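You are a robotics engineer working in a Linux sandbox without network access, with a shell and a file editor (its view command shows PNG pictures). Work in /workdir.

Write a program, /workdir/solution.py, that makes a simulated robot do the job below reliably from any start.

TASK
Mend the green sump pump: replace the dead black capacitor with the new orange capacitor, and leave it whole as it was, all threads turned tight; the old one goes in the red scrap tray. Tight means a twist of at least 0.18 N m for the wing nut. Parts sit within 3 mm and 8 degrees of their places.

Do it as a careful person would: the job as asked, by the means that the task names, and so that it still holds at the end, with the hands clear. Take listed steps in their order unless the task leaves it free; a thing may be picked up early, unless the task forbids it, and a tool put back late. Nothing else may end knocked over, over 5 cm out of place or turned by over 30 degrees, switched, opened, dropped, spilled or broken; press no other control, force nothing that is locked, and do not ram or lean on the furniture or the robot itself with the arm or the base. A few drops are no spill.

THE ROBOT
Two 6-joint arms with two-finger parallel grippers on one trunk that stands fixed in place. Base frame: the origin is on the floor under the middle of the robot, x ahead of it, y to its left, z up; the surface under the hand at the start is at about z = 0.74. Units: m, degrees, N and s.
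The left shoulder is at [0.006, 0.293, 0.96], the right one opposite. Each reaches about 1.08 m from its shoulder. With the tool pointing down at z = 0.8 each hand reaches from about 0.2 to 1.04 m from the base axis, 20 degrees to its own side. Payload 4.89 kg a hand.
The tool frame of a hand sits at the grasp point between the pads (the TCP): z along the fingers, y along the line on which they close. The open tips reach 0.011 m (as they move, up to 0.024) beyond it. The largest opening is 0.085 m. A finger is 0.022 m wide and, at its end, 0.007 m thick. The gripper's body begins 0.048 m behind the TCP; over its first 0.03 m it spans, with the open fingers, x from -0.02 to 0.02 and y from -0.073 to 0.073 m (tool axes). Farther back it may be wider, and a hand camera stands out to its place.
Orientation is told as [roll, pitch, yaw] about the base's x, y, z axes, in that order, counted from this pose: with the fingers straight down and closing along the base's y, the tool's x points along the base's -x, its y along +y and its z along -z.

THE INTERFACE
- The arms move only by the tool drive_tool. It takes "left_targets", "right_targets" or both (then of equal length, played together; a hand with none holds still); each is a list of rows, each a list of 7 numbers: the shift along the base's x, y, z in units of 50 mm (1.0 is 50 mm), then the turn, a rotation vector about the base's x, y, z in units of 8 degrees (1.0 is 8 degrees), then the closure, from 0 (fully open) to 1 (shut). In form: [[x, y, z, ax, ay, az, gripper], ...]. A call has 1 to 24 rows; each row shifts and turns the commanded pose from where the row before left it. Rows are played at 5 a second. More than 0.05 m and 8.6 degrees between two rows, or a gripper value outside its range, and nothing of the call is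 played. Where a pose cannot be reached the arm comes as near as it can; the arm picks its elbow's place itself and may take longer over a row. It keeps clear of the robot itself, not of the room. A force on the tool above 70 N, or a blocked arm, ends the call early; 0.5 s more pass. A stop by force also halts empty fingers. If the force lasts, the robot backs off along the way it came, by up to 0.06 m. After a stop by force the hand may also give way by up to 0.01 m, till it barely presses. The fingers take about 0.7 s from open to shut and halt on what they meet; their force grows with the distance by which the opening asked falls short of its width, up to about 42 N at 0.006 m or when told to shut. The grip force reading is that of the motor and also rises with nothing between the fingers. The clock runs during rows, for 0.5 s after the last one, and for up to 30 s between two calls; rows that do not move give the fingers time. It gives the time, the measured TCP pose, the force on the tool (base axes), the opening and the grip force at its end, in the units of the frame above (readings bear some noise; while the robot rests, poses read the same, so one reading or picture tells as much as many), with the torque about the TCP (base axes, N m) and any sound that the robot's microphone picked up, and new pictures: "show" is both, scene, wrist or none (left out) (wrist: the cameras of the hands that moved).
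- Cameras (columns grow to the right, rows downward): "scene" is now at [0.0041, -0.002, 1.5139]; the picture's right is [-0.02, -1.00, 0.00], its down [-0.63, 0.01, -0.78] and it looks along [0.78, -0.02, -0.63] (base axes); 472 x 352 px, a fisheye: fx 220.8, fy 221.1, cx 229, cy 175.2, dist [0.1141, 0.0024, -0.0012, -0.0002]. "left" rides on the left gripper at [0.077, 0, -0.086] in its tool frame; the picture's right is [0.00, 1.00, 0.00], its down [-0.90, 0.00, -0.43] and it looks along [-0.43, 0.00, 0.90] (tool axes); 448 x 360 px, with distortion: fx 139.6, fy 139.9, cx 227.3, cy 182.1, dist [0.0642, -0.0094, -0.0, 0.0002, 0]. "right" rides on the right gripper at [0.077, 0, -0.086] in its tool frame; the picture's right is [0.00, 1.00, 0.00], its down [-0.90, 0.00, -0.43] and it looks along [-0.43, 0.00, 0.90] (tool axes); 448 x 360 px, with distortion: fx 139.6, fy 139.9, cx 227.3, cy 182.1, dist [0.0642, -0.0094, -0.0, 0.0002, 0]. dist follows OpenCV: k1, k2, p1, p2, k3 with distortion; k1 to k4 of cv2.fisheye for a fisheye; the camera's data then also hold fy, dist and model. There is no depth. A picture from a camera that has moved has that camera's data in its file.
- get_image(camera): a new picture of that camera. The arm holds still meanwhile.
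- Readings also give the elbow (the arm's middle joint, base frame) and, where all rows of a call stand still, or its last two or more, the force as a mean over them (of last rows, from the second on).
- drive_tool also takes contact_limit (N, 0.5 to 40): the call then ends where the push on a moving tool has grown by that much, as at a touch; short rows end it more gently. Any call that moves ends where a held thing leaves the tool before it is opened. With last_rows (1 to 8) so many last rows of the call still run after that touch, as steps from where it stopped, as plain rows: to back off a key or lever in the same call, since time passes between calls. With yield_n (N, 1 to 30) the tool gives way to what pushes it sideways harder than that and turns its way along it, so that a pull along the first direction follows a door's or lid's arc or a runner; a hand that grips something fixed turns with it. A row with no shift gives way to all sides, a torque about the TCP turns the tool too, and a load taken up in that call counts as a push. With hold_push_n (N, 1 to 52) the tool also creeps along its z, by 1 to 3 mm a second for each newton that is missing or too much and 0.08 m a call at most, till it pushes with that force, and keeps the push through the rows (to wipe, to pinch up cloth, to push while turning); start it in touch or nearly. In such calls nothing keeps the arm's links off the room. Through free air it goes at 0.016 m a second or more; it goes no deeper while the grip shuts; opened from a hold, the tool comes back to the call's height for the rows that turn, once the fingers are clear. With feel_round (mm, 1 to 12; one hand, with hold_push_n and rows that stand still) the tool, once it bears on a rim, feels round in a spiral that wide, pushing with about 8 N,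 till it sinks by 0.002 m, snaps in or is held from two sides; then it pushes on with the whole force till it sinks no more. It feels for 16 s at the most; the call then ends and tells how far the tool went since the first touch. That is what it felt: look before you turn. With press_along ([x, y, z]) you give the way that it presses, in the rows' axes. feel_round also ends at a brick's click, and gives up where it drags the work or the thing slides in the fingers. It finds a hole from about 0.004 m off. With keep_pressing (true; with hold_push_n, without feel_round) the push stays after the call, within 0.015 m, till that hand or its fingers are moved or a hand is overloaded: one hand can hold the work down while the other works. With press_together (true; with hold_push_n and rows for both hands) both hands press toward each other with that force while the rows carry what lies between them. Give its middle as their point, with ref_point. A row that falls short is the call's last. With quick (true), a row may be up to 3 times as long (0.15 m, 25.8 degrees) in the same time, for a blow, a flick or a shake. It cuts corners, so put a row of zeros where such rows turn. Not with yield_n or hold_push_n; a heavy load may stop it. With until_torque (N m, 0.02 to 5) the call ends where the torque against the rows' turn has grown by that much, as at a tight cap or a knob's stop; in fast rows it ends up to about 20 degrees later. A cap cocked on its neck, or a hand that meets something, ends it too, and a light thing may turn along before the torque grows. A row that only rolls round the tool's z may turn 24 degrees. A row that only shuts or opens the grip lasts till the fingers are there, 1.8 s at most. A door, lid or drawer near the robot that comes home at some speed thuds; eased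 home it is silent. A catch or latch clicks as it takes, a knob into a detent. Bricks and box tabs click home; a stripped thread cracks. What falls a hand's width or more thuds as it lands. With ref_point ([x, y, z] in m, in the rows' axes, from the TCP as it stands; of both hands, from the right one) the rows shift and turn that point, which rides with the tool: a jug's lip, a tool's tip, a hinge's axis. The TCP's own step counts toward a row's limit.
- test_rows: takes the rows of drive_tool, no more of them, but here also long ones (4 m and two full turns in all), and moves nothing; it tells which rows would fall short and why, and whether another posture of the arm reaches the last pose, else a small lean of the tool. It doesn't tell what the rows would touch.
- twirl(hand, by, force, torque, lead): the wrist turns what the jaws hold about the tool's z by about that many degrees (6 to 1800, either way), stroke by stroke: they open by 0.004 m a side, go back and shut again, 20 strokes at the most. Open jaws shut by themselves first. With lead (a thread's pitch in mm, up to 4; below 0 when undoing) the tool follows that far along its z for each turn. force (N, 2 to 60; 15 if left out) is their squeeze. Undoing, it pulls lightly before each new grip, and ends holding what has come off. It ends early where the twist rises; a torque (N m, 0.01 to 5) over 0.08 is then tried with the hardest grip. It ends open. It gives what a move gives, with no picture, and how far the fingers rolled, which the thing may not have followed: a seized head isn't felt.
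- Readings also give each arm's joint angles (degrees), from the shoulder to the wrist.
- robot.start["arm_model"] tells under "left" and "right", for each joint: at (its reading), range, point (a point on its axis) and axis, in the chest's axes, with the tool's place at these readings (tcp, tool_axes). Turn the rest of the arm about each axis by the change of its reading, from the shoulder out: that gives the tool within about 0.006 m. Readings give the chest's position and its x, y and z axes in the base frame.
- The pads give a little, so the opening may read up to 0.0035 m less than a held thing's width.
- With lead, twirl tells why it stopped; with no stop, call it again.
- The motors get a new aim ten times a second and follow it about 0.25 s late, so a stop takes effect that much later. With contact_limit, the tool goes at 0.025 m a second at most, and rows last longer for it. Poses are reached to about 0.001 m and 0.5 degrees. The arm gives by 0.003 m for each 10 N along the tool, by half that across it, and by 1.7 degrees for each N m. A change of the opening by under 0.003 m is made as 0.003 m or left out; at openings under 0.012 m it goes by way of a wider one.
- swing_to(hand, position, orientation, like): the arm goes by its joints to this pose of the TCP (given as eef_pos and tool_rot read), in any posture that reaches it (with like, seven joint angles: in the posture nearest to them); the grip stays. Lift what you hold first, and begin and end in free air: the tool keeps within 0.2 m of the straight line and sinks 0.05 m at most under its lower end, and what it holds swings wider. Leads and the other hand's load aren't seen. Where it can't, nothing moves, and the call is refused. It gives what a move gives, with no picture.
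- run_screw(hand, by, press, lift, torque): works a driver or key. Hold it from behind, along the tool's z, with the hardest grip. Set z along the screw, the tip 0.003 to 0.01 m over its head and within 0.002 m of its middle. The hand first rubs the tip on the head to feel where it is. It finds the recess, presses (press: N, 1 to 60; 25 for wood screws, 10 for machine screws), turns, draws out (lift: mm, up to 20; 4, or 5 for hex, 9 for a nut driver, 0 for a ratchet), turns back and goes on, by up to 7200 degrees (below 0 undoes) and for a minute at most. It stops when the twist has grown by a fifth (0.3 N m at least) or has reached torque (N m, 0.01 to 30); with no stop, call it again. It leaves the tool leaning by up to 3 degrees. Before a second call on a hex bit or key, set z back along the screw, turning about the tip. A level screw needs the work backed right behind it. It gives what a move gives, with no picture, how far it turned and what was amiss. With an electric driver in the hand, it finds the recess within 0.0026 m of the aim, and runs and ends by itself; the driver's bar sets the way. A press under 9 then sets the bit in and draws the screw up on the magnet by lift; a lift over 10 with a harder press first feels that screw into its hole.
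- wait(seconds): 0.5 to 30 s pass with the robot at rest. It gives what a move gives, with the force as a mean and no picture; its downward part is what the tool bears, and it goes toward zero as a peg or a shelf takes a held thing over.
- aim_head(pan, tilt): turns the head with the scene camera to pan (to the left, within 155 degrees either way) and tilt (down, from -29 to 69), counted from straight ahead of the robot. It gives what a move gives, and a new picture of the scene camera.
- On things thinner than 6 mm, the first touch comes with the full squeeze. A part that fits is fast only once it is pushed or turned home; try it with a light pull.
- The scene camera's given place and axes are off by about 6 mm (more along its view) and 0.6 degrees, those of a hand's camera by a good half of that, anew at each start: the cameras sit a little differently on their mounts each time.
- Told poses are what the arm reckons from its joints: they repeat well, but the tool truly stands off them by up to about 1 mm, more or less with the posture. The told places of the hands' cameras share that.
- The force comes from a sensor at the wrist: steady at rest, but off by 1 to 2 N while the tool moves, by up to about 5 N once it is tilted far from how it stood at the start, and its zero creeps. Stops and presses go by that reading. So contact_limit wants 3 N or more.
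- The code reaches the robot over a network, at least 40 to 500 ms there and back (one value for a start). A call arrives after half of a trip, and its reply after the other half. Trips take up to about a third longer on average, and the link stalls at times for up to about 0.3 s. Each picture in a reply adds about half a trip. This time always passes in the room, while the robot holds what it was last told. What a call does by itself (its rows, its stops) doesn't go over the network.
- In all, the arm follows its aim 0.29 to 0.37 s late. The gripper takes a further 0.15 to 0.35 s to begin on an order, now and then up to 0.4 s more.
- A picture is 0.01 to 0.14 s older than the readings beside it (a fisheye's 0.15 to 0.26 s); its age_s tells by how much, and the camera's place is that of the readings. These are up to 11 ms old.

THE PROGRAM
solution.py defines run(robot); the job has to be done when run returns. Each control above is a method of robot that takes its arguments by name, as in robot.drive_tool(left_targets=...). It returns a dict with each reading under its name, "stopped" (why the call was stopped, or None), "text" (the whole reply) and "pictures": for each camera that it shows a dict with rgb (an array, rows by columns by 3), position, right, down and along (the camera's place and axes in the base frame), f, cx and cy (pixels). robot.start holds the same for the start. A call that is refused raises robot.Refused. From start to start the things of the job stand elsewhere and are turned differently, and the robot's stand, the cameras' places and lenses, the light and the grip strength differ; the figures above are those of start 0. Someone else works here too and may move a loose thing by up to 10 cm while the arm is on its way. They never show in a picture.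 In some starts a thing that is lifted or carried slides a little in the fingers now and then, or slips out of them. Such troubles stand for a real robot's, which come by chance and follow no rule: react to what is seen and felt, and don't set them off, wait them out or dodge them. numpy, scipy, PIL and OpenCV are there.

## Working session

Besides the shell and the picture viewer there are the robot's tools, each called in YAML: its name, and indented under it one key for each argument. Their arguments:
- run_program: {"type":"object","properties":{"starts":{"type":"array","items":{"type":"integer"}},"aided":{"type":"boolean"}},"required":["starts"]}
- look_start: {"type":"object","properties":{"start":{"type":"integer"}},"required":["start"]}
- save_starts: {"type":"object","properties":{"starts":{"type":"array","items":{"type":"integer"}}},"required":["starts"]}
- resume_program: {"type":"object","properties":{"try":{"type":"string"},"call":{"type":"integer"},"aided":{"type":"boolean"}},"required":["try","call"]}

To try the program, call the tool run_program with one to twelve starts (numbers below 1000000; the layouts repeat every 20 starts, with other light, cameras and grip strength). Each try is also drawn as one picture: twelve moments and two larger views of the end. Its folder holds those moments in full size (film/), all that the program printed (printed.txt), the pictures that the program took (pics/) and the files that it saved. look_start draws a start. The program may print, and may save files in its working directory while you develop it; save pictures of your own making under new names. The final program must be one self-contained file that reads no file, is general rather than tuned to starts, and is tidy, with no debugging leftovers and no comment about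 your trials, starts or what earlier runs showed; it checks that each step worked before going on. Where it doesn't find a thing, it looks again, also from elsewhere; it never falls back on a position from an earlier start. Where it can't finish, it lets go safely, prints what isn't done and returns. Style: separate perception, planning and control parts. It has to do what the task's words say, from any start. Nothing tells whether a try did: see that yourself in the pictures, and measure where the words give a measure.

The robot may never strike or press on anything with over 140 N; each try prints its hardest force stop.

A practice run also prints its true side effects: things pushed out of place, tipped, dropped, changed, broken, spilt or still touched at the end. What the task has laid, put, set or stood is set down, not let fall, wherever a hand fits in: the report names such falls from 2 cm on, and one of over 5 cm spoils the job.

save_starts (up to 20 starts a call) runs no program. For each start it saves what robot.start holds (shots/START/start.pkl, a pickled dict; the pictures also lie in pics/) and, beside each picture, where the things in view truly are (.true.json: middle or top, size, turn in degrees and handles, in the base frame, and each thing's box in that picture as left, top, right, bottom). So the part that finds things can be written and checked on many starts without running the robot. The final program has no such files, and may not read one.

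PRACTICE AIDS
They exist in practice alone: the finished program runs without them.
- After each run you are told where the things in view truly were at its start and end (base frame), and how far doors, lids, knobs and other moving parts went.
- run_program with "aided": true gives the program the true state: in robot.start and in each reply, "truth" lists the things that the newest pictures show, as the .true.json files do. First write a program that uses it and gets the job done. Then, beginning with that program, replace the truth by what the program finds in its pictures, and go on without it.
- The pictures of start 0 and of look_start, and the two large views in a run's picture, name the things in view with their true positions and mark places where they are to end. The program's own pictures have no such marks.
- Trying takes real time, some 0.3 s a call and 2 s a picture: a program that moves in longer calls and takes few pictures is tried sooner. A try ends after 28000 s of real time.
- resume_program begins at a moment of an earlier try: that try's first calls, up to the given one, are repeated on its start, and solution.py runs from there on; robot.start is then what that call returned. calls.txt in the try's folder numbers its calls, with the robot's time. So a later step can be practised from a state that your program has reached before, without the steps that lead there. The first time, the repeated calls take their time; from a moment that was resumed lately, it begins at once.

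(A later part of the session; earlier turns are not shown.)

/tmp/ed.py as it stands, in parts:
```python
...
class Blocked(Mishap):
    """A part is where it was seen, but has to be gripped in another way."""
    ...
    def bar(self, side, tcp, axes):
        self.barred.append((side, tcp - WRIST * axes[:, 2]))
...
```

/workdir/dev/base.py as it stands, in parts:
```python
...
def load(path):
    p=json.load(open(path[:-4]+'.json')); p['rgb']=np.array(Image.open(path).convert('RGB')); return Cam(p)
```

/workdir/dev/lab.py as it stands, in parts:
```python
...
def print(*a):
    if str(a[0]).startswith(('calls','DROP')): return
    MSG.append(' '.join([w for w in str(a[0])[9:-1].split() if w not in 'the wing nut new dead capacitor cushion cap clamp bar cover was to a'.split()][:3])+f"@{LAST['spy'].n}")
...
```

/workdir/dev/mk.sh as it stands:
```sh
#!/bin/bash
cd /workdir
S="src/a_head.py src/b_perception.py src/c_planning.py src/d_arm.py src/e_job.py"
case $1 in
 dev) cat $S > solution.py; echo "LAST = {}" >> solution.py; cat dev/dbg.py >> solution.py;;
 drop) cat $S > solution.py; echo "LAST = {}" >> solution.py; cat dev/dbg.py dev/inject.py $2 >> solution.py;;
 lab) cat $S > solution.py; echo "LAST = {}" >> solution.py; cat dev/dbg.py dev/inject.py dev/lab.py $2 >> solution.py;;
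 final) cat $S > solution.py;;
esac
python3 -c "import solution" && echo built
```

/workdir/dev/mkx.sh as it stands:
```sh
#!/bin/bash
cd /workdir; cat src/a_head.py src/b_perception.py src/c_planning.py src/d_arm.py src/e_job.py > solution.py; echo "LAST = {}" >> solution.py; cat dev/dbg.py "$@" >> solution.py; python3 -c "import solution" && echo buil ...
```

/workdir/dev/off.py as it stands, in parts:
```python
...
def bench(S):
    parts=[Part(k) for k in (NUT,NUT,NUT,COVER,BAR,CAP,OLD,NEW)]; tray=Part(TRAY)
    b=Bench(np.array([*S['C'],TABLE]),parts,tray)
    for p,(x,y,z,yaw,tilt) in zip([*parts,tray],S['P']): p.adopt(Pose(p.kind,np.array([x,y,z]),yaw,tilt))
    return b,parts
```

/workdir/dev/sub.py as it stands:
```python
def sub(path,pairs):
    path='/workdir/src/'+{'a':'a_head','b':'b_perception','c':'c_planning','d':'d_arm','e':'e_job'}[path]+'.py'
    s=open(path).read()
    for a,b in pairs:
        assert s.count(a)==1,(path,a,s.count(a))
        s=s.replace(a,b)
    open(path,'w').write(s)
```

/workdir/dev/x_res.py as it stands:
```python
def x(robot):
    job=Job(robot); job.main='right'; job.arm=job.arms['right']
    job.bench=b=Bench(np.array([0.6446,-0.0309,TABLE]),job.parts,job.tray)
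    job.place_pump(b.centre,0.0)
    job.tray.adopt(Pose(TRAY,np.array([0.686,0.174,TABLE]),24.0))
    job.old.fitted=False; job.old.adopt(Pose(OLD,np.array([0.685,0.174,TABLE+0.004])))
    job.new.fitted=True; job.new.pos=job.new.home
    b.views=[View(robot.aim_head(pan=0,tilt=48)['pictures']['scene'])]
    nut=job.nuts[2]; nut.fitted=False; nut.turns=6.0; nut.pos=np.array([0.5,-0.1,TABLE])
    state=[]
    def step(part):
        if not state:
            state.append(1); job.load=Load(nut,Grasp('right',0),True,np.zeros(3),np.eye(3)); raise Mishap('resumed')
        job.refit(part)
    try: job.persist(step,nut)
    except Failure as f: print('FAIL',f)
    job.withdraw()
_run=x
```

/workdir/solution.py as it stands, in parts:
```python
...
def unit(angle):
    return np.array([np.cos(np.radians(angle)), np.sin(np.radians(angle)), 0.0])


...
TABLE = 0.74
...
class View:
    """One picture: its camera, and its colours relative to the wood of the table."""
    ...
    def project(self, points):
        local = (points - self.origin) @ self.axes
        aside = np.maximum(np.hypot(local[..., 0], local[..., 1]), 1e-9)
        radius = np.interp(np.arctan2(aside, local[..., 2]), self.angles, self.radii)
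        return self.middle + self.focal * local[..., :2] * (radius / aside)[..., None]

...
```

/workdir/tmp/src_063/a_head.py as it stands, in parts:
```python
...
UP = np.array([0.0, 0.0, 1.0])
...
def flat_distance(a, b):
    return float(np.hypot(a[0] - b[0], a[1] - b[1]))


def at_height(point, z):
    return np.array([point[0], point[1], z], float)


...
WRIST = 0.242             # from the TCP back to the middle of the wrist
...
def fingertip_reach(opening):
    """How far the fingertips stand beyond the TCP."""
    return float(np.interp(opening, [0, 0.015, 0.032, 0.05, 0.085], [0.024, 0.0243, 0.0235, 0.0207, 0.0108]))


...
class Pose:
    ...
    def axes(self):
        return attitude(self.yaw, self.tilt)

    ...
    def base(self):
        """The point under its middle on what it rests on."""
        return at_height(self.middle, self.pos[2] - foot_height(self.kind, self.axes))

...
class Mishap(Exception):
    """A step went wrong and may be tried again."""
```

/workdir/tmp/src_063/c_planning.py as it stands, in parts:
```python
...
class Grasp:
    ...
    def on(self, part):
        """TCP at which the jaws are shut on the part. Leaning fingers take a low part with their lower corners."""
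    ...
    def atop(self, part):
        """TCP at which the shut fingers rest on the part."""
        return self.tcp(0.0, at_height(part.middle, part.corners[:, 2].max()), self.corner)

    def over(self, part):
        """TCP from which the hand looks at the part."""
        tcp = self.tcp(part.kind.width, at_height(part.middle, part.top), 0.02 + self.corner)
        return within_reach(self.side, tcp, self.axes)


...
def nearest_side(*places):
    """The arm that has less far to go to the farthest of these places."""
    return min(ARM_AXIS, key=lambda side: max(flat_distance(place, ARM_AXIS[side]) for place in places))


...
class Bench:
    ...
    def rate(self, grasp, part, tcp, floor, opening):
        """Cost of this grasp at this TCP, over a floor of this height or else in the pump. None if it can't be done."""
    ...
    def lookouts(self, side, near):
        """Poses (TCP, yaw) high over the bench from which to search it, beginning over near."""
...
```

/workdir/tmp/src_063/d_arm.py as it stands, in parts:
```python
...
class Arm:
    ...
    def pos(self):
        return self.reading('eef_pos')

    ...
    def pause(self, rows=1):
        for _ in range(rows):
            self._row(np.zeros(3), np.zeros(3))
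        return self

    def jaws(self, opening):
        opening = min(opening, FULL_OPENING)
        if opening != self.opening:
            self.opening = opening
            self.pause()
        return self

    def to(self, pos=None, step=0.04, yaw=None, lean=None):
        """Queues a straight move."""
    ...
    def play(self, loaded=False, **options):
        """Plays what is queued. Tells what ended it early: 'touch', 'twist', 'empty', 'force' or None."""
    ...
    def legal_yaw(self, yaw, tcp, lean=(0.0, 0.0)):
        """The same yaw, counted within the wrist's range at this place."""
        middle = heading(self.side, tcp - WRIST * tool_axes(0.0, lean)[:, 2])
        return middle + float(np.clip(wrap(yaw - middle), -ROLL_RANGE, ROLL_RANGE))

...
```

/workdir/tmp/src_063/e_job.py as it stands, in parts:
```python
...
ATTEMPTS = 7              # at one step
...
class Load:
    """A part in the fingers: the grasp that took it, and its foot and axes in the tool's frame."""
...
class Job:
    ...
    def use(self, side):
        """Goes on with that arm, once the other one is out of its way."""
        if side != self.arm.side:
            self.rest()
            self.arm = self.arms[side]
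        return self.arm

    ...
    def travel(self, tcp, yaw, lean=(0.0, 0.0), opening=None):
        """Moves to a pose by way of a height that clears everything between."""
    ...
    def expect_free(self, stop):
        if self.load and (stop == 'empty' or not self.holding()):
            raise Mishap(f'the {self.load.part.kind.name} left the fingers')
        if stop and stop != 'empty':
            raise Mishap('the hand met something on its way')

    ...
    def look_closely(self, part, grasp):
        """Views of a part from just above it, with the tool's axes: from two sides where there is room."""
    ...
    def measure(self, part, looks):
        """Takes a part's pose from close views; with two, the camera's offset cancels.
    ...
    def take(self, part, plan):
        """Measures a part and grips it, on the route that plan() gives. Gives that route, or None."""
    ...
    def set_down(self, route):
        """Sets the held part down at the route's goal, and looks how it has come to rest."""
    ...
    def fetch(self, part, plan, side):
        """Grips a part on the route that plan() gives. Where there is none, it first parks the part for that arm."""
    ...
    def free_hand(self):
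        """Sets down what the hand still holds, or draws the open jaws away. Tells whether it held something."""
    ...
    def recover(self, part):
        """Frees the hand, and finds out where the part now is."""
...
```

```bash
cd /workdir/dev; cat >> /tmp/ed.py <<'E'
sub('c',[('''        costs = [(self.rate(grasp, part, grasp.on(part), floor, grasp.opening(part)), grasp)
''','''        costs = [(self.rate(grasp, part, grasp.on(part), floor, grasp.opening(part), grasp.backing(part)), grasp)
''')])
sub('e',[('''ATTEMPTS = 7              # at one step
''','''ATTEMPTS = 9              # at one step
DOUBT = 0.15              # what a sighting loses for each time that its place was tried in vain
'''),
('''            if np.linalg.norm(arm.pos - tcp) > 0.004:
                if self.bench:
                    self.bench.barred.append((side, tcp - WRIST * axes[:, 2]))
                raise Mishap('the arm fell short of its goal')
''','''            self.expect_arrival(tcp, axes)
'''),
('''    def lower(self, tcp, limit, beyond=0.0, careful=()):
''','''    def expect_arrival(self, tcp, axes):
        if np.linalg.norm(self.arm.pos - tcp) > 0.004:
            if self.bench:
                self.bench.bar(self.arm.side, tcp, axes)
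            raise Mishap('the arm fell short of its goal')

    def lower(self, tcp, limit, beyond=0.0, careful=()):
'''),
('''        self.expect_free(None if stop == 'touch' else stop)
        return stop == 'touch'
''','''        if stop == 'touch':
            self.expect_free(None)
            return True
        self.expect_free(stop)
        self.expect_arrival(at_height(tcp, bottom), arm.axes)
        return False
'''),
('''                seen.agreement -= 0.15
''','''                seen.agreement -= DOUBT
'''),
('''        seen = []
        for number, (tcp, yaw) in enumerate(self.bench.lookouts(self.arm.side, near)):
''','''        seen, least = [], 0.6 - DOUBT * sum(missed is part for missed, _ in self.misses)
        for number, (tcp, yaw) in enumerate(self.bench.lookouts(self.arm.side, near)):
'''),
('''            if merit > max(0.95 - 0.045 * number, 0.6):
''','''            if merit > max(0.95 - 0.045 * number, least):
'''),
('''    def grip(self, part, grasp):
        """Lowers the open jaws around a part and shuts them on it. On the pump, they feel for what it lies on."""
        arm, kind, tcp, opening = self.arm, part.kind, grasp.on(part), grasp.opening(part)
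        yaw = arm.legal_yaw(grasp.yaw, tcp, grasp.lean)
        if abs(yaw - arm.yaw) > 20 or np.linalg.norm(grasp.lean - arm.lean) > 10 or flat_distance(tcp, arm.pos) > 0.03:
            self.travel(grasp.over(part), yaw, grasp.lean, opening)
        self.expect_free(arm.jaws(opening).to(at_height(tcp, arm.aim[2]), yaw=yaw, lean=grasp.lean).play())
        unsure = 0.008 if part.aloft and not part.fitted else 0.0
        if self.lower(tcp, 5.0, beyond=unsure):
            if arm.pos[2] > tcp[2] + unsure - 0.001:
                raise Mishap(f'the fingers met something above the {kind.name}')
            arm.to(arm.aim + UP * (fingertip_reach(kind.width) - fingertip_reach(opening) + 0.002))
        snug = grasp.snug(part) and not unsure
''','''    def hindered(self, part, how):
        """The mishap of a hand that is stopped at a part. On the table, another grasp is tried next."""
        if part.aloft:
            return Mishap(how)
        self.bench.bar(self.arm.side, self.arm.pos, self.arm.axes)
        return Blocked(how)

    def reach_for(self, part, grasp):
        """Brings the open jaws around a part. If it lies loose on the pump, they feel for what it lies on."""
        arm, opening, backing = self.arm, grasp.opening(part), grasp.backing(part)
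        tcp = grasp.on(part) + backing
        yaw = arm.legal_yaw(grasp.yaw, tcp, grasp.lean)
        if abs(yaw - arm.yaw) > 20 or np.linalg.norm(grasp.lean - arm.lean) > 10 or flat_distance(tcp, arm.pos) > 0.03:
            self.travel(grasp.over(part), yaw, grasp.lean, opening)
        self.expect_free(arm.jaws(opening).to(at_height(tcp, arm.aim[2]), yaw=yaw, lean=grasp.lean).play())
        unsure = 0.008 if part.stranded else 0.0
        if self.lower(tcp, 5.0, beyond=unsure):
            if arm.pos[2] > tcp[2] + unsure - 0.001:
                raise self.hindered(part, f'the fingers met something above the {part.kind.name}')
            arm.to(arm.aim + UP * (fingertip_reach(part.kind.width) - fingertip_reach(opening) + 0.002))
        if backing.any() and arm.to(arm.aim - backing, 0.002).pause().play(contact_limit=5.0):
            arm.to(arm.aim + backing / 8)

    def grip(self, part, grasp):
        """Shuts the jaws on a part, and notes how it sits in them."""
        arm, kind = self.arm, part.kind
        self.reach_for(part, grasp)
        snug = grasp.snug(part) and not part.stranded
'''),
('''        self.load = Load(part, grasp, snug, offset, grasp.axes.T @ held.axes)

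    def lift(self):
        """Draws the held part straight up, clear of where it sat."""
        arm, part = self.arm, self.load.part
        start = arm.aim
        arm.to(start + UP * min(0.012, part.kind.entry + 0.006), 0.003)
        arm.to(start + UP * (part.kind.draw if part.aloft else 0.03), 0.012)
        stop = arm.play() if self.load.snug else arm.play(contact_limit=12.0)
        part.fitted = False
        if stop == 'touch':
            self.load = None
            raise Mishap(f'the {part.kind.name} is caught on something')
        self.expect_free(stop)
''','''        self.load = Load(part, grasp, snug, offset, grasp.axes.T @ held.axes)

    def lift(self, backing=0.0):
        """Draws the held part back by so much and then straight up, clear of where it sat."""
        arm, part = self.arm, self.load.part
        start = arm.aim + backing
        if np.any(backing):
            arm.to(start, 0.005)
        arm.to(start + UP * min(0.012, part.kind.entry + 0.006), 0.003)
        arm.to(start + UP * (part.kind.draw if part.aloft else 0.03), 0.012)
        stop = arm.play() if self.load.snug and not np.any(backing) else arm.play(contact_limit=12.0)
        part.fitted = False
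        if stop == 'touch':
            self.load = None
            raise self.hindered(part, f'the {part.kind.name} is caught on something')
        self.expect_free(stop)
'''),
('''        if route:
            self.lift()
            self.set_down(route)
''','''        if route:
            self.lift(route.take.backing(part))
            self.set_down(route)
'''),
('''        route = self.fetch(old, plan, nearest_side(self.tray.pos))
        self.lift()
''','''        route = self.fetch(old, plan, nearest_side(self.tray.pos))
        self.lift(route.take.backing(old))
'''),
('''        self.lower(grasp.atop(part), 3.0, beyond=part.top - part.base[2])
        start = arm.pos
''','''        self.lower(grasp.atop(part), 4.5, beyond=part.top - part.base[2])
        start = arm.pos
        if start[2] > grasp.atop(part)[2] + 0.012:
            raise self.hindered(part, f'the fingers met something above the {part.kind.name}')
'''),
('''        for attempt in range(ATTEMPTS):
            try:
                if attempt:
                    self.recover(part)
                return step(part)
            except Mishap as mishap:
                print(f'Trouble: {mishap}.')
''','''        trouble = None
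        for _ in range(ATTEMPTS):
            try:
                if trouble:
                    self.recover(part, trouble)
                return step(part)
            except Mishap as mishap:
                trouble = mishap
                print(f'Trouble: {mishap}.')
'''),
('''    def recover(self, part):
''','''    def recover(self, part, trouble):
'''),
('''        if self.free_hand() or part is None:
''','''        if self.free_hand() or part is None or isinstance(trouble, Blocked):
''')])
sub('a',[('''    def adopt(self, pose):
''','''    @property
    def stranded(self):
        """Tells whether it has fallen on the pump or on another part."""
        return self.aloft and not self.fitted

    def adopt(self, pose):
''')])
E
PYTHONPATH=. python3 /tmp/ed.py; cd ..; dev/mkx.sh dev/x_res.py; awk 'length>120' src/*.py; grep -n "\.over(" src/*.py
```

```text
built
src/c_planning.py:274:        tcp, cylinders = grasp.over(part), self.cylinders(part)
src/e_job.py:212:        end = arm.legal_yaw(stance.yaw, stance.over(part), stance.lean)
src/e_job.py:213:        start = arm.legal_yaw(end + 180, stance.over(part), stance.lean)
src/e_job.py:215:            self.travel(grasp.over(part), grasp.yaw, grasp.lean, grasp.opening(part))
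src/e_job.py:217:        self.travel(stance.over(part), start, stance.lean, part.kind.opening)
src/e_job.py:281:            self.travel(grasp.over(part), yaw, grasp.lean, opening)
src/e_job.py:490:        self.travel(grasp.over(nut), lowest + (nut.yaw + 90 - lowest) % 180, grasp.lean, FORK_OPEN)
src/e_job.py:557:        self.expect_free(arm.to(grasp.over(nut), 0.012).pause().play())
src/e_job.py:673:        self.travel(grasp.over(part), grasp.yaw, grasp.lean, kind.opening)
```

resume_program:
  try: "063_start250"
  call: 339
  aided: true

```text
start 250: the program ran to its end; ended at 1283 s after 109 calls; force stops 0; side effects: none; picture: runs/066_start250/film.png
truly, at the start (base frame, m): new orange capacitor middle [0.832, -0.022, 0.767], turned 156.0 degrees; sump pump cover middle [0.657, -0.03, 0.918], turned -90.0 degrees; wing nut middle [0.713, -0.03, 0.93], turned -90.0 degrees; wing nut middle [0.611, 0.029, 0.93], turned -90.0 degrees; wing nut middle [0.611, -0.089, 0.93], turned -90.0 degrees; red scrap tray top [0.686, 0.174, 0.744], turned -66.0 degrees; green sump pump middle [0.653, -0.042, 0.836], turned -90.0 degrees
truly, at the end (base frame, m): sump pump cover middle [0.657, -0.03, 0.918], turned -90.0 degrees; wing nut middle [0.713, -0.03, 0.93], turned -169.0 degrees; wing nut middle [0.611, 0.029, 0.93], turned 4.0 degrees; wing nut middle [0.611, -0.089, 0.93], turned 128.0 degrees; dead black capacitor middle [0.685, 0.174, 0.771], turned -39.0 degrees; red scrap tray top [0.686, 0.174, 0.744], turned -66.0 degrees
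Trouble: resumed. [n1]
Trouble: the hand met something on its way. [n19]
Wing nut 3 is tight at 0.43 N m. [n104]
calls 109 t 1283.0 cpu 54.0 [n109]
```

```bash
cd /workdir; python3 dev/story.py 066_start250 16 76 | grep -v view; python3 - <<'E'
import pickle,numpy as np
L=pickle.load(open('/workdir/runs/066_start250/log.pkl','rb'))
for n in (18,19):
    e=L[n-1]; print(n,e['stopped'],e['right_eef_pos'],e['right_tool_rot'],e['right_ft_force'],e['right_torque'],np.round(np.array(e['kw']['right_targets'])[:,:3]*50).tolist())
E
```

```text
17 x/step/park/drag/use/rest l[360 309 1170] r[0 0 0] w85.1 B(606 -91 740 y114 t0) T(600 -94 746 y-153 t113)
19 x/step/park/drag r[594 -91 809] r[0 -28 0] w0.0 F[-1 1 -0] touch B(606 -91 740 y114 t0) T(600 -94 746 y-153 t113)
20 x/recover/free_hand r[594 -92 809] r[0 -28 0] w40.7 B(606 -91 740 y114 t0) T(600 -94 746 y-153 t113)
21 x/recover/free_hand/rise r[593 -92 848] r[-0 -28 0] w40.0 B(606 -91 740 y114 t0) T(600 -94 746 y-153 t113)
22 x/recover/search r[607 -42 1050] r[0 0 0] w84.7 B(606 -91 740 y114 t0) T(600 -94 746 y-153 t113)
24 x/recover/search r[607 -142 1050] r[0 0 -0] w84.7 B(606 -91 740 y114 t0) T(600 -94 746 y-153 t113)
26 x/recover/search r[664 -30 1050] r[0 0 0] w84.7 B(606 -91 740 y114 t0) T(600 -94 746 y-153 t113)
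28 x/recover/search r[545 -221 1050] r[0 0 0] w84.7 B(606 -91 740 y114 t0) T(600 -94 746 y-153 t113)
30 x/recover/search r[697 144 1051] r[0 0 0] w84.7 B(606 -91 740 y114 t0) T(600 -94 746 y-153 t113)
32 x/recover/search r[725 -231 1050] r[0 0 0] w84.7 B(606 -91 740 y114 t0) T(600 -94 746 y-153 t113)
34 x/recover/search r[424 -31 1050] r[0 0 0] w84.7 B(606 -91 740 y114 t0) T(600 -94 746 y-153 t113)
36 x/step/park/take/look_closely r[576 -109 810] r[0 -28 37] w25.5 B(600 -91 740 y127 t0) T(600 -94 746 y-153 t113)
39 x/step/park/take/look_closely r[576 -109 822] r[0 -28 37] w35.6 B(596 -82 747 y-68 t98) T(600 -94 746 y-153 t113)
41 /step/park/take/grip/reach_for r[580 -108 822] r[0 -28 40] w35.6 B(595 -82 747 y-64 t98) T(600 -94 746 y-153 t113)
42 park/take/grip/reach_for/lower r[581 -107 770] r[0 -28 40] w35.6 B(595 -82 747 y-64 t98) T(600 -94 746 y-153 t113)
43 /step/park/take/grip/reach_for r[594 -97 767] r[0 -28 40] w35.6 F[-2 1 -1] touch B(595 -82 747 y-64 t98) T(600 -94 746 y-153 t113)
44 x/step/park/take/grip r[592 -98 768] r[0 -28 41] w14.1 B(595 -82 747 y-64 t98) T(601 -97 746 y-158 t104)
45 x/step/park/lift r[576 -111 800] r[0 -28 41] w14.1 B(595 -82 747 y-64 t98) T(585 -110 778 y-158 t103)
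47 x/step/park/set_down/carry r[466 -118 797] r[0 -28 41] w9.9 B(595 -82 747 y-64 t98) T(472 -120 771 y-140 t90)
48 x/step/park/set_down/lower r[466 -118 773] r[0 -28 41] w9.9 F[-0 1 1] touch B(595 -82 747 y-64 t98) T(472 -119 747 y-140 t90)
49 x/step/park/set_down/release r[466 -118 773] r[0 -28 41] w48.4 B(475 -111 740 y-64 t0) T(473 -120 746 y-140 t98)
50 tep/park/set_down/release/rise r[466 -118 810] r[0 -28 41] w48.4 B(475 -111 740 y-64 t0) T(473 -120 746 y-140 t98)
51 x/step/park/set_down/hover r[474 -111 850] r[0 0 41] w48.4 B(475 -111 740 y-64 t0) T(473 -120 746 y-140 t98)
53 x/step/park/take/look_closely r[472 -120 817] r[0 3 -51] w48.4 B(465 -112 747 y-51 t98) T(473 -120 746 y-140 t98)
55 x/step/park/take/look_closely r[472 -120 816] r[0 -3 129] w48.4 B(465 -112 747 y-51 t98) T(473 -120 746 y-140 t98)
57 /step/park/take/grip/reach_for r[476 -124 816] r[0 -3 132] w48.4 B(466 -113 747 y-48 t98) T(473 -120 746 y-140 t98)
58 park/take/grip/reach_for/lower r[476 -124 763] r[0 -3 132] w48.4 B(466 -113 747 y-48 t98) T(473 -120 746 y-140 t98)
59 x/step/park/take/grip r[476 -124 764] r[0 -3 132] w31.7 B(466 -113 747 y-48 t98) T(473 -120 746 y-140 t97)
60 x/step/park/lift r[476 -124 793] r[0 -3 132] w31.7 B(466 -113 747 y-48 t98) T(472 -120 776 y-140 t97)
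61 x/step/park/set_down/carry r[465 -100 795] r[0 62 132] w31.7 B(466 -113 747 y-48 t98) T(475 -110 782 y-127 t32)
62 x/step/park/set_down/lower r[466 -100 765] r[0 62 132] w31.7 F[-0 -1 1] touch B(466 -113 747 y-48 t98) T(475 -110 752 y-127 t32)
63 x/step/park/set_down/release r[466 -100 765] r[0 62 132] w48.0 B(475 -111 740 y-48 t0) T(470 -105 750 y-126 t0)
64 tep/park/set_down/release/rise r[465 -100 803] r[0 62 132] w48.0 B(475 -111 740 y-48 t0) T(470 -105 750 y-126 t0)
65 x/step/park/set_down/hover r[474 -111 850] r[0 0 132] w48.0 B(475 -111 740 y-48 t0) T(470 -105 750 y-126 t0)
67 x/step/take/look_closely r[468 -107 804] r[0 0 143] w48.0 B(468 -107 740 y142 t0) T(470 -105 750 y-126 t0)
69 x/step/take/look_closely r[468 -107 804] r[0 0 -38] w48.0 B(468 -107 740 y142 t0) T(470 -105 750 y-126 t0)
71 x/step/take/grip/reach_for r[469 -106 804] r[0 0 -36] w48.0 B(470 -105 740 y143 t0) T(470 -105 750 y-126 t0)
72 step/take/grip/reach_for/lower r[469 -106 765] r[0 0 -36] w48.0 B(470 -105 740 y143 t0) T(470 -105 750 y-126 t0)
73 x/step/take/grip r[469 -106 766] r[0 0 -36] w31.7 B(470 -105 740 y143 t0) T(469 -106 750 y-126 t1)
75 x/step/lift r[470 -106 796] r[0 0 -36] w31.7 B(470 -105 740 y143 t0) T(470 -106 780 y-126 t1)
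76 x/step/carry r[610 -90 1007] r[0 0 -100] w31.7 B(470 -105 740 y143 t0) T(611 29 930 y4 t0)
18 None [0.5639, -0.0919, 1.0057] [0.0, -27.8, 0.2] [-0.8, 0.7, 0.2] [-0.06, -0.09, -0.08] [[0.0, 0.0, 0.0], [0.0, 0.0, 0.0], [0.0, 0.0, 0.0], [25.0, 27.0, -20.0], [25.0, 27.0, -20.0], [25.0, 27.0, -20.0], [25.0, 27.0, -20.0], [25.0, 27.0, -20.0], [25.0, 27.0, -20.0], [25.0, 27.0, -20.0], [25.0, 27.0, -20.0], [0.0, 0.0, 0.0], [0.0, 0.0, 0.0], [0.0, 0.0, 0.0], [0.0, 0.0, 0.0], [0.0, 0.0, 0.0]]
19 stopped in row 7 (right hand): the force on the tool changed by as much as was asked; the commanded pose now lies on the row's line, as far along as the tool got [0.5941, -0.0911, 0.8087] [0.0, -27.8, 0.2] [-1.0, 1.4, -0.3] [-0.13, -0.13, -0.1] [[0.0, 0.0, -40.0], [0.0, 0.0, -40.0], [0.0, 0.0, -40.0], [0.0, 0.0, -40.0], [16.0, 0.0, -20.0], [16.0, 0.0, -20.0], [0.0, 0.0, 0.0]]
```

```bash
cd /workdir/dev; cat > /tmp/ed.py <<'E'
from sub import sub
sub('c',[('''            costs = [self.rate(grasp, part, tcp, part.base[2], 0.0) for tcp in way]
''','''            costs = [self.rate(grasp, part, tcp, part.base[2], 0.0, grasp.backing(part)) for tcp in way]
''')])
sub('e',[('''        if backing.any() and arm.to(arm.aim - backing, 0.002).pause().play(contact_limit=5.0):
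            arm.to(arm.aim + backing / 8)
''','''        self.close_in(backing)

    def close_in(self, backing):
        """Moves the hand in by as much as it stands back. Where it touches something, it gives way a little."""
        arm = self.arm
        if backing.any() and arm.to(arm.aim - backing, 0.002).pause().play(contact_limit=5.0):
            arm.to(arm.aim + backing / 8)
'''),
('''        arm = self.use(grasp.side)
        self.travel(grasp.atop(part) + UP * 0.02, grasp.yaw, grasp.lean, 0.0)
        self.lower(grasp.atop(part), 4.5, beyond=part.top - part.base[2])
        start = arm.pos
        if start[2] > grasp.atop(part)[2] + 0.012:
            raise self.hindered(part, f'the fingers met something above the {part.kind.name}')
''','''        arm, backing = self.use(grasp.side), grasp.backing(part)
        if not self.measure(part, self.look_closely(part, grasp)):
            return
        self.travel(grasp.atop(part) + backing + UP * 0.008, grasp.yaw, grasp.lean, 0.0)
        self.close_in(backing)
        self.lower(arm.aim, 4.5, beyond=part.top - part.base[2] + 0.008)
        start = arm.pos
''')])
E
PYTHONPATH=. python3 /tmp/ed.py; cd ..; cat > dev/lab_close.py <<'E'
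CONFIG={'seed':2,'kinds':['nut'],'n':8,'close':1}
E
dev/mk.sh lab dev/lab_close.py
```

```text
built
```

run_program:
  starts: [223,224,225,226,227,228]
  aided: true

```text
start 223: the program ran to its end; ended at 1298 s after 479 calls; force stops 0; side effects: none; picture: runs/067_start223/film.png
truly, at the start (base frame, m): new orange capacitor middle [0.782, 0.01, 0.767], turned 137.0 degrees; sump pump cover middle [0.657, -0.08, 0.918], turned -90.0 degrees; wing nut middle [0.611, -0.021, 0.93], turned -90.0 degrees; wing nut middle [0.611, -0.139, 0.93], turned -90.0 degrees; red scrap tray top [0.513, 0.118, 0.744], turned -59.0 degrees
truly, at the end (base frame, m): new orange capacitor middle [0.782, 0.01, 0.767], turned 137.0 degrees; sump pump cover middle [0.657, -0.08, 0.918], turned -90.0 degrees; wing nut middle [0.611, -0.021, 0.93], turned -90.0 degrees; wing nut middle [0.474, -0.161, 0.75], turned -150.0 degrees; red scrap tray top [0.513, 0.118, 0.744], turned -59.0 degrees
nut n61 [-7,-6,1] t98 e3 b98 m0.90 ok +49  
nut n112 [-7,-14,1] t98 e2 b98 m1.01 ok +29  
nut n144 [13,26,1] t98 e4 b98 m0.93 ok +61  fingers did not@172
nut n207 [-7,-6,1] t113 e3 b98 m0.94 ok +59  is caught on@224
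nut n268 [-10,-9,1] t180 e2 b180 m0.95 ok +59  
nut n329 [-21,2,1] t0 e1 b0 m0.88 ok +20  
nut n351 [-8,-4,1] t98 e3 b98 m0.88 ok +68  fingers did not@367
nut n421 [-8,-1,1] t0 e2 b0 m0.72 ok +39

start 224: the program ran to its end; ended at 1817 s after 632 calls; force stops 0; side effects: none; picture: runs/067_start224/film.png
truly, at the start (base frame, m): new orange capacitor middle [0.647, -0.112, 0.767], turned -179.0 degrees; sump pump cover middle [0.757, -0.03, 0.918], turned -90.0 degrees; wing nut middle [0.711, 0.029, 0.93], turned -90.0 degrees; wing nut middle [0.711, -0.089, 0.93], turned -90.0 degrees; red scrap tray top [0.664, 0.167, 0.744], turned -106.0 degrees
truly, at the end (base frame, m): new orange capacitor middle [0.442, -0.038, 0.767], turned -160.0 degrees; sump pump cover middle [0.757, -0.03, 0.918], turned -90.0 degrees; wing nut middle [0.703, -0.088, 0.746], turned -48.0 degrees; wing nut middle [0.711, 0.029, 0.93], turned -90.0 degrees; wing nut middle [0.711, -0.089, 0.93], turned -90.0 degrees; red scrap tray top [0.665, 0.171, 0.744], turned -108.0 degrees
nut n56 [-16,15,1] t0 e2 b0 m1.03 ok +31  
nut n89 [-7,3,1] t0 e4 b0 m0.92 ok +33  
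nut n124 [-6,5,1] t0 e5 b0 m0.87 ok +34  
nut n160 [-13,-8,1] t98 e1 b98 m1.02 ok +61  left fingers@175|left fingers@190
nut n223 [-16,-5,1] t180 e1 b180 m0.98 ok +55  left fingers@256
nut n280 [-22,-9,1] t98 e1 b98 m1.03 ok +31  
nut n313 [-14,-2,1] t98 e2 b98 m1.03 ok +31  
nut n346 [-4,-6,1] t113 e3 b98 m0.80 FAIL the wing nut was not found +276 t98 DRAG@360|DRAG@375|no way found@375|DRAG@389|DRAG@406|no way found@406|DRAG@426|DRAG@442|no way found@442|DRAG@468|DRAG@485|is not where@487|is not where@515|is not where@551|DRAG@585|hand met something@587

start 225: the program ran to its end; ended at 1003 s after 333 calls; force stops 0; side effects: none; picture: runs/067_start225/film.png
truly, at the start (base frame, m): new orange capacitor middle [0.728, -0.149, 0.767], turned 16.0 degrees; sump pump cover middle [0.607, 0.02, 0.918], turned -90.0 degrees; wing nut middle [0.663, 0.02, 0.93], turned -90.0 degrees; wing nut middle [0.561, 0.079, 0.93], turned -90.0 degrees; wing nut middle [0.561, -0.039, 0.93], turned -90.0 degrees; red scrap tray top [0.689, 0.204, 0.744], turned -125.0 degrees
truly, at the end (base frame, m): new orange capacitor middle [0.728, -0.149, 0.767], turned 16.0 degrees; sump pump cover middle [0.607, 0.02, 0.918], turned -90.0 degrees; wing nut middle [0.663, 0.02, 0.93], turned -90.0 degrees; wing nut middle [0.611, -0.064, 0.75], turned -53.0 degrees; wing nut middle [0.561, -0.039, 0.93], turned -90.0 degrees; red scrap tray top [0.689, 0.204, 0.744], turned -125.0 degrees
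nut n63 [-16,-10,1] t0 e6 b0 m1.03 ok +19  
nut n84 [-11,-7,1] t98 e5 b98 m1.04 ok +32  
nut n118 [-1,15,1] t113 e3 b98 m1.03 ok +45  
nut n165 [-18,1,1] t180 e5 b180 m0.99 ok +47  
nut n214 [-12,14,1] t0 e2 b0 m1.00 ok +16  
nut n233 [2,-8,1] t0 e2 b0 m0.68 FAIL the wing nut was not found +91  DRAG@254|DRAG@272|DRAG@276|no way found@276|DRAG@298|no way found@298

start 226: the program ran to its end; ended at 989 s after 374 calls; force stops 0; side effects: none; picture: runs/067_start226/film.png
truly, at the start (base frame, m): new orange capacitor middle [0.809, 0.051, 0.767], turned -111.0 degrees; sump pump cover middle [0.657, 0.02, 0.918], turned -90.0 degrees; wing nut middle [0.713, 0.02, 0.93], turned -90.0 degrees; wing nut middle [0.611, 0.079, 0.93], turned -90.0 degrees; wing nut middle [0.611, -0.039, 0.93], turned -90.0 degrees; red scrap tray top [0.598, 0.235, 0.744], turned -77.0 degrees
truly, at the end (base frame, m): new orange capacitor middle [0.809, 0.051, 0.767], turned -111.0 degrees; sump pump cover middle [0.657, 0.02, 0.918], turned -90.0 degrees; wing nut middle [0.611, 0.079, 0.93], turned -90.0 degrees; wing nut middle [0.464, 0.06, 0.75], turned -147.0 degrees; red scrap tray top [0.598, 0.235, 0.744], turned -77.0 degrees
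nut n57 [-8,5,1] t0 e3 b0 m0.87 ok +31  
nut n90 [-16,-17,1] t98 e3 b98 m1.02 ok +48  fingers did not@106
nut n140 [-1,9,1] t0 e4 b0 m0.87 ok +34  
nut n176 [-9,-12,1] t98 e2 b98 m1.01 ok +32  
nut n210 [-15,2,1] t98 e2 b98 m1.03 ok +32  
nut n244 [-8,-13,1] t98 e4 b98 m1.02 ok +32  
nut n278 [-6,8,1] t98 e2 b98 m0.97 ok +43  
nut n323 [-11,-2,1] t0 e2 b0 m0.97 ok +32

start 227: the program ran to its end; ended at 721 s after 226 calls; force stops 0; side effects: none; picture: runs/067_start227/film.png
truly, at the start (base frame, m): new orange capacitor middle [0.884, -0.227, 0.767], turned 110.0 degrees; sump pump cover middle [0.807, -0.08, 0.918], turned -90.0 degrees; wing nut middle [0.863, -0.08, 0.93], turned -90.0 degrees; wing nut middle [0.761, -0.139, 0.93], turned -90.0 degrees; red scrap tray top [0.752, 0.126, 0.744], turned -125.0 degrees
truly, at the end (base frame, m): new orange capacitor middle [0.884, -0.227, 0.767], turned 110.0 degrees; sump pump cover middle [0.807, -0.08, 0.918], turned -90.0 degrees; wing nut middle [0.728, -0.087, 0.75], turned 91.0 degrees; wing nut middle [0.761, -0.139, 0.93], turned -90.0 degrees; red scrap tray top [0.752, 0.126, 0.744], turned -125.0 degrees
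nut n57 [-15,-2,1] t98 e2 b98 m1.02 ok +31  
nut n90 [-7,-1,1] t0 e3 b0 m0.89 FAIL the wing nut was not found +131  DRAG@100|DRAG@104|DRAG@107|no way found@107|DRAG@125|DRAG@129|no way found@129|DRAG@153|DRAG@157|no way found@157|DRAG@187|no way found@187

start 228: the program ran to its end; ended at 1057 s after 436 calls; force stops 0; side effects: none; picture: runs/067_start228/film.png
truly, at the start (base frame, m): new orange capacitor middle [0.618, -0.145, 0.767], turned 6.0 degrees; sump pump cover middle [0.757, -0.03, 0.918], turned -90.0 degrees; wing nut middle [0.711, 0.029, 0.93], turned -90.0 degrees; wing nut middle [0.711, -0.089, 0.93], turned -90.0 degrees; red scrap tray top [0.627, 0.201, 0.744], turned -95.0 degrees
truly, at the end (base frame, m): new orange capacitor middle [0.618, -0.145, 0.767], turned 6.0 degrees; sump pump cover middle [0.757, -0.03, 0.918], turned -90.0 degrees; wing nut middle [0.566, -0.06, 0.75], turned 39.0 degrees; red scrap tray top [0.627, 0.201, 0.744], turned -95.0 degrees
nut n56 [-14,5,1] t180 e1 b180 m0.98 ok +53  
nut n111 [6,-19,1] t98 e5 b0 m1.03 ok +32  
nut n145 [-8,-2,1] t98 e0 b98 m0.92 ok +47  
nut n194 [-1,-8,1] t98 e3 b98 m0.90 ok +73  
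nut n269 [0,-13,1] t98 e1 b98 m1.01 ok +43  
nut n314 [-3,-7,1] t98 e2 b98 m0.81 ok +52  
nut n368 [6,-20,1] t0 e1 b0 m0.97 ok +14  
nut n385 [-14,3,1] t113 e2 b98 m1.03 ok +32
```

```bash
cd /workdir; python3 - <<'E'
import pickle,numpy as np
L=pickle.load(open('/workdir/runs/067_start224/log.pkl','rb'))
last=None
for e in L:
    for t in e.get('truth',[]):
        if 'orange' in t['name'] and 'centre' in t:
            if last is None or np.linalg.norm(np.array(t['centre'])-last)>0.004:
                h='left' if 'left_targets' in e['kw'] else 'right'
                print(e['n'],t['centre'],t['tilt'],e['tags'][-5:],e[h+'_eef_pos'],e[h+'_tool_rot'],e[h+'_width']); last=np.array(t['centre'])
E
python3 dev/story.py 067_start224 356 378 | grep -v search; echo;  python3 dev/story.py 067_start225 250 280 | grep -v search; echo; python3 dev/story.py 067_start227 96 110 | grep -v search
```

```text
1 [0.647, -0.112, 0.767] 0 ['survey', 'use', 'rest', 'travel', 'play'] [0.36, 0.3097, 1.1692] [0.0, 0.0, 0.0] 0.085
369 [0.597, -0.103, 0.767] 0 ['fetch', 'park', 'drag', 'drag', 'play'] [0.585, -0.0264, 0.7704] [-0.2, -27.8, 0.4] 0.0
399 [0.487, -0.074, 0.768] 0 ['fetch', 'park', 'drag', 'drag', 'play'] [0.5719, -0.0459, 0.7758] [0.2, 57.8, 150.3] 0.0
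400 [0.482, -0.073, 0.767] 0 ['fetch', 'park', 'drag', 'drag', 'play'] [0.5671, -0.0449, 0.7756] [0.3, 57.8, 150.3] 0.0
436 [0.442, -0.037, 0.767] 0 ['fetch', 'park', 'drag', 'drag', 'play'] [0.5776, -0.0142, 0.7753] [0.7, 58.0, 150.7] 0.0
362 ck/park/drag/drag/look_closely r[673 -88 822] r[0 -28 0] w40.2 B(709 -80 747 y-132 t98) T(702 -90 746 y-48 t113)
363 rk/drag/drag/look_closely/view B(709 -80 747 y-132 t98) T(702 -90 746 y-48 t113)
365 lab/step/pick/park/drag/drag r[674 -86 793] r[-0 -28 0] w0.0 B(709 -78 747 y-122 t98) T(702 -90 746 y-48 t113)
366 p/pick/park/drag/drag/close_in r[690 -86 789] r[-0 -28 0] w0.0 F[-1 -0 -1] touch B(709 -78 747 y-122 t98) T(702 -90 746 y-48 t113)
367 step/pick/park/drag/drag/lower r[688 -86 772] r[-0 -28 0] w0.0 F[-1 -0 0] touch B(709 -78 747 y-122 t98) T(703 -88 746 y-48 t98)
369 lab/step/pick/park/drag/drag r[585 -26 770] r[-0 -28 0] w0.0 B(709 -78 747 y-122 t98) T(703 -88 746 y-48 t98)
370 /step/pick/park/drag/drag/rise r[585 -27 810] r[-0 -28 0] w0.0 B(606 -18 747 y-122 t98) T(703 -88 746 y-48 t98)
372 ep/pick/park/take/look_closely r[600 -27 816] r[0 3 -122] w48.4 B(606 -18 747 y-122 t98) T(703 -88 746 y-48 t98)
373 ck/park/take/look_closely/view B(606 -18 747 y-122 t98) T(703 -88 746 y-48 t98)
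374 ep/pick/park/take/look_closely r[600 -27 816] r[-0 -3 58] w48.4 B(606 -18 747 y-122 t98) T(703 -88 746 y-48 t98)
375 ck/park/take/look_closely/view B(606 -18 747 y-122 t98) T(703 -88 746 y-48 t98)
376 lab/recover/free_hand r[600 -27 816] r[-0 -3 58] w56.6 B(702 -79 747 y-25 t98) T(703 -88 746 y-48 t98)
377 lab/recover/free_hand/rise r[600 -27 856] r[-0 -3 58] w56.6 B(702 -79 747 y-25 t98) T(703 -88 746 y-48 t98)

255 p/pick/park/drag/drag/use/rest r[360 -309 1170] r[-0 0 0] w84.8 B(611 -66 740 y41 t0) T(611 -64 750 y-52 t0)
259 ck/park/drag/drag/look_closely l[579 -83 808] r[0 50 -150] w42.1 B(611 -66 740 y41 t0) T(611 -64 750 y-52 t0)
260 rk/drag/drag/look_closely/view B(611 -66 740 y41 t0) T(611 -64 750 y-52 t0)
263 lab/step/pick/park/drag/drag l[580 -82 796] r[0 50 -150] w0.0 B(611 -63 740 y37 t0) T(611 -64 750 y-52 t0)
264 p/pick/park/drag/drag/close_in l[597 -72 792] r[0 50 -150] w0.0 B(611 -63 740 y37 t0) T(611 -64 750 y-52 t0)
265 step/pick/park/drag/drag/lower l[597 -72 773] r[0 50 -150] w0.0 F[1 1 1] touch B(611 -63 740 y37 t0) T(611 -64 750 y-52 t0)
268 lab/step/pick/park/drag/drag l[482 -102 772] r[0 50 -150] w0.0 B(611 -63 740 y37 t0) T(611 -64 750 y-53 t0)
269 /step/pick/park/drag/drag/rise l[482 -102 812] r[0 50 -150] w0.0 B(496 -93 740 y37 t0) T(611 -64 750 y-53 t0)
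271 ab/step/pick/take/look_closely l[495 -93 804] r[-0 -5 37] w47.5 B(496 -93 740 y37 t0) T(611 -64 750 y-53 t0)
272 ep/pick/take/look_closely/view B(496 -93 740 y37 t0) T(611 -64 750 y-53 t0)
273 p/pick/park/drag/drag/use/rest l[360 310 1170] r[0 -0 -0] w47.5 B(612 -51 747 y-166 t98) T(611 -64 750 y-53 t0)
275 ck/park/drag/drag/look_closely r[588 -79 821] r[-0 -28 60] w40.8 B(612 -51 747 y-166 t98) T(611 -64 750 y-53 t0)
276 rk/drag/drag/look_closely/view B(612 -51 747 y-166 t98) T(611 -64 750 y-53 t0)
277 lab/recover/free_hand r[588 -79 821] r[-0 -28 60] w48.9 B(615 -63 740 y34 t0) T(611 -64 750 y-53 t0)
278 lab/recover/free_hand/rise r[588 -78 861] r[-0 -28 60] w48.9 B(615 -63 740 y34 t0) T(611 -64 750 y-53 t0)

101 p/pick/park/drag/drag/use/rest r[360 -309 1170] r[0 -0 -0] w84.7 B(731 -86 740 y-4 t0) T(728 -87 750 y91 t0)
103 ck/park/drag/drag/look_closely l[696 -87 808] r[0 50 -180] w42.0 B(731 -86 740 y-4 t0) T(728 -87 750 y91 t0)
104 rk/drag/drag/look_closely/view B(731 -86 740 y-4 t0) T(728 -87 750 y91 t0)
106 ck/park/drag/drag/look_closely l[694 -86 818] r[0 58 -180] w42.0 B(723 -81 747 y-32 t98) T(728 -87 750 y91 t0)
107 rk/drag/drag/look_closely/view B(723 -81 747 y-32 t98) T(728 -87 750 y91 t0)
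108 lab/recover/free_hand l[694 -86 818] r[0 58 -180] w49.9 B(724 -96 747 y30 t98) T(728 -87 750 y91 t0)
109 lab/recover/free_hand/rise l[694 -86 859] r[0 58 -180] w49.9 B(724 -96 747 y30 t98) T(728 -87 750 y91 t0)
110 lab/recover/use/rest l[589 -21 1033] r[-0 -0 0] w49.9 B(724 -96 747 y30 t98) T(728 -87 750 y91 t0)
```

```bash
cd /workdir; python3 - <<'E'
import glob,json,os,numpy as np,cv2,pickle
T=[]
def pic(run,n):
    L=pickle.load(open(f'/workdir/runs/{run}/log.pkl','rb')); e=L[n-1]; cam,p=list(e['pics'].items())[0]
    for f in glob.glob(f'/workdir/runs/{run}/pics/*_{cam}.json'):
        x=json.load(open(f))
        if np.allclose(x['position'],p['position'],atol=2e-4): return cv2.imread(f[:-5]+'.png')
for run,n in (('067_start225',260),('067_start225',272),('067_start225',276),('067_start227',104),('067_start227',107),('067_start224',363)):
    im=pic(run,n); t=cv2.resize(im[30:270,87:367],None,fx=1.8,fy=1.8,interpolation=cv2.INTER_CUBIC); t=np.uint8(255*(t/255.)**0.65); cv2.putText(t,f'{run} {n}',(2,14),0,0.5,(0,255,255),1); T.append(t)
cv2.imwrite('tmp/nook.png',np.vstack([np.hstack(T[:3]),np.hstack(T[3:])]))
E
```

```text
(no output)
```

View /workdir/tmp/nook.png

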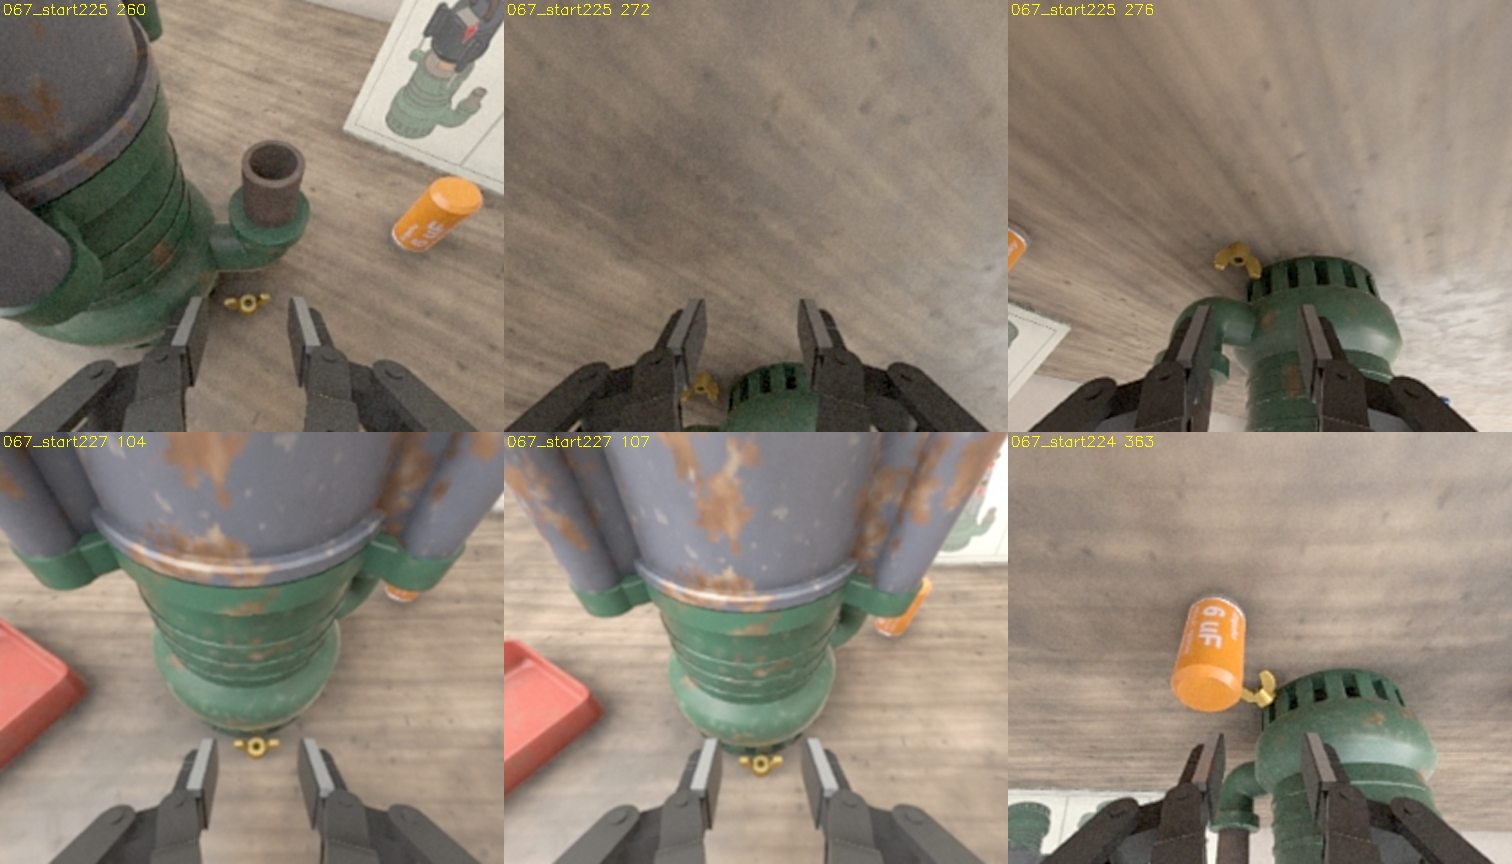

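```bash
cd /workdir; dev/mk.sh final >/dev/null; cat > dev/prof.py <<'E'
import glob,json,os,numpy as np,cv2,pickle,sys
sys.path.insert(0,'/workdir')
from solution import *
def view(run,n):
    L=pickle.load(open(f'/workdir/runs/{run}/log.pkl','rb')); e=L[n-1]; cam,p=list(e['pics'].items())[0]
    for f in glob.glob(f'/workdir/runs/{run}/pics/*_{cam}.json'):
        x=json.load(open(f))
        if np.allclose(x['position'],p['position'],atol=2e-4):
            im=cv2.imread(f[:-5]+'.png'); return im,View(dict(p,rgb=im[...,::-1]))
PROF=eval(sys.argv[1]); T=[]
for run,n,C in (('067_start225',260,(0.595,0.020)),('067_start225',276,(0.595,0.020)),('067_start224',363,(0.745,-0.030)),('067_start227',104,(0.795,-0.080))):
    im,v=view(run,n); Z=2.6
    c=v.project(np.array([C[0],C[1]-0.03,TABLE+0.04])); o=np.clip(c-(140,95),0,(448-280,360-190)).astype(int)
    t=cv2.resize(im[o[1]:o[1]+190,o[0]:o[0]+280],None,fx=Z,fy=Z,interpolation=cv2.INTER_CUBIC); t=np.uint8(255*(t/255.)**0.6)
    for k,(x,y,r,z) in enumerate(PROF):
        P=np.array([(C[0]+x,C[1]+y,TABLE+z)+r*unit(a) for a in range(0,360,4)])
        for u,w in (v.project(P)-o+0.5)*Z: cv2.circle(t,(int(u),int(w)),1,[(0,0,255),(255,0,0),(0,255,255),(255,0,255),(255,255,0),(255,255,255)][k%6],-1)
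    T.append(t)
cv2.imwrite('/workdir/tmp/prof.png',np.vstack([np.hstack(T[:2]),np.hstack(T[2:])]))
E
python3 dev/prof.py "[(0,0,0.054,0),(0,0,0.054,0.018),(0,0,0.062,0.035),(0,0,0.048,0.06),(0.045,-0.08,0.018,0.06),(0.045,-0.08,0.012,0.10)]"
```

```text
(no output)
```

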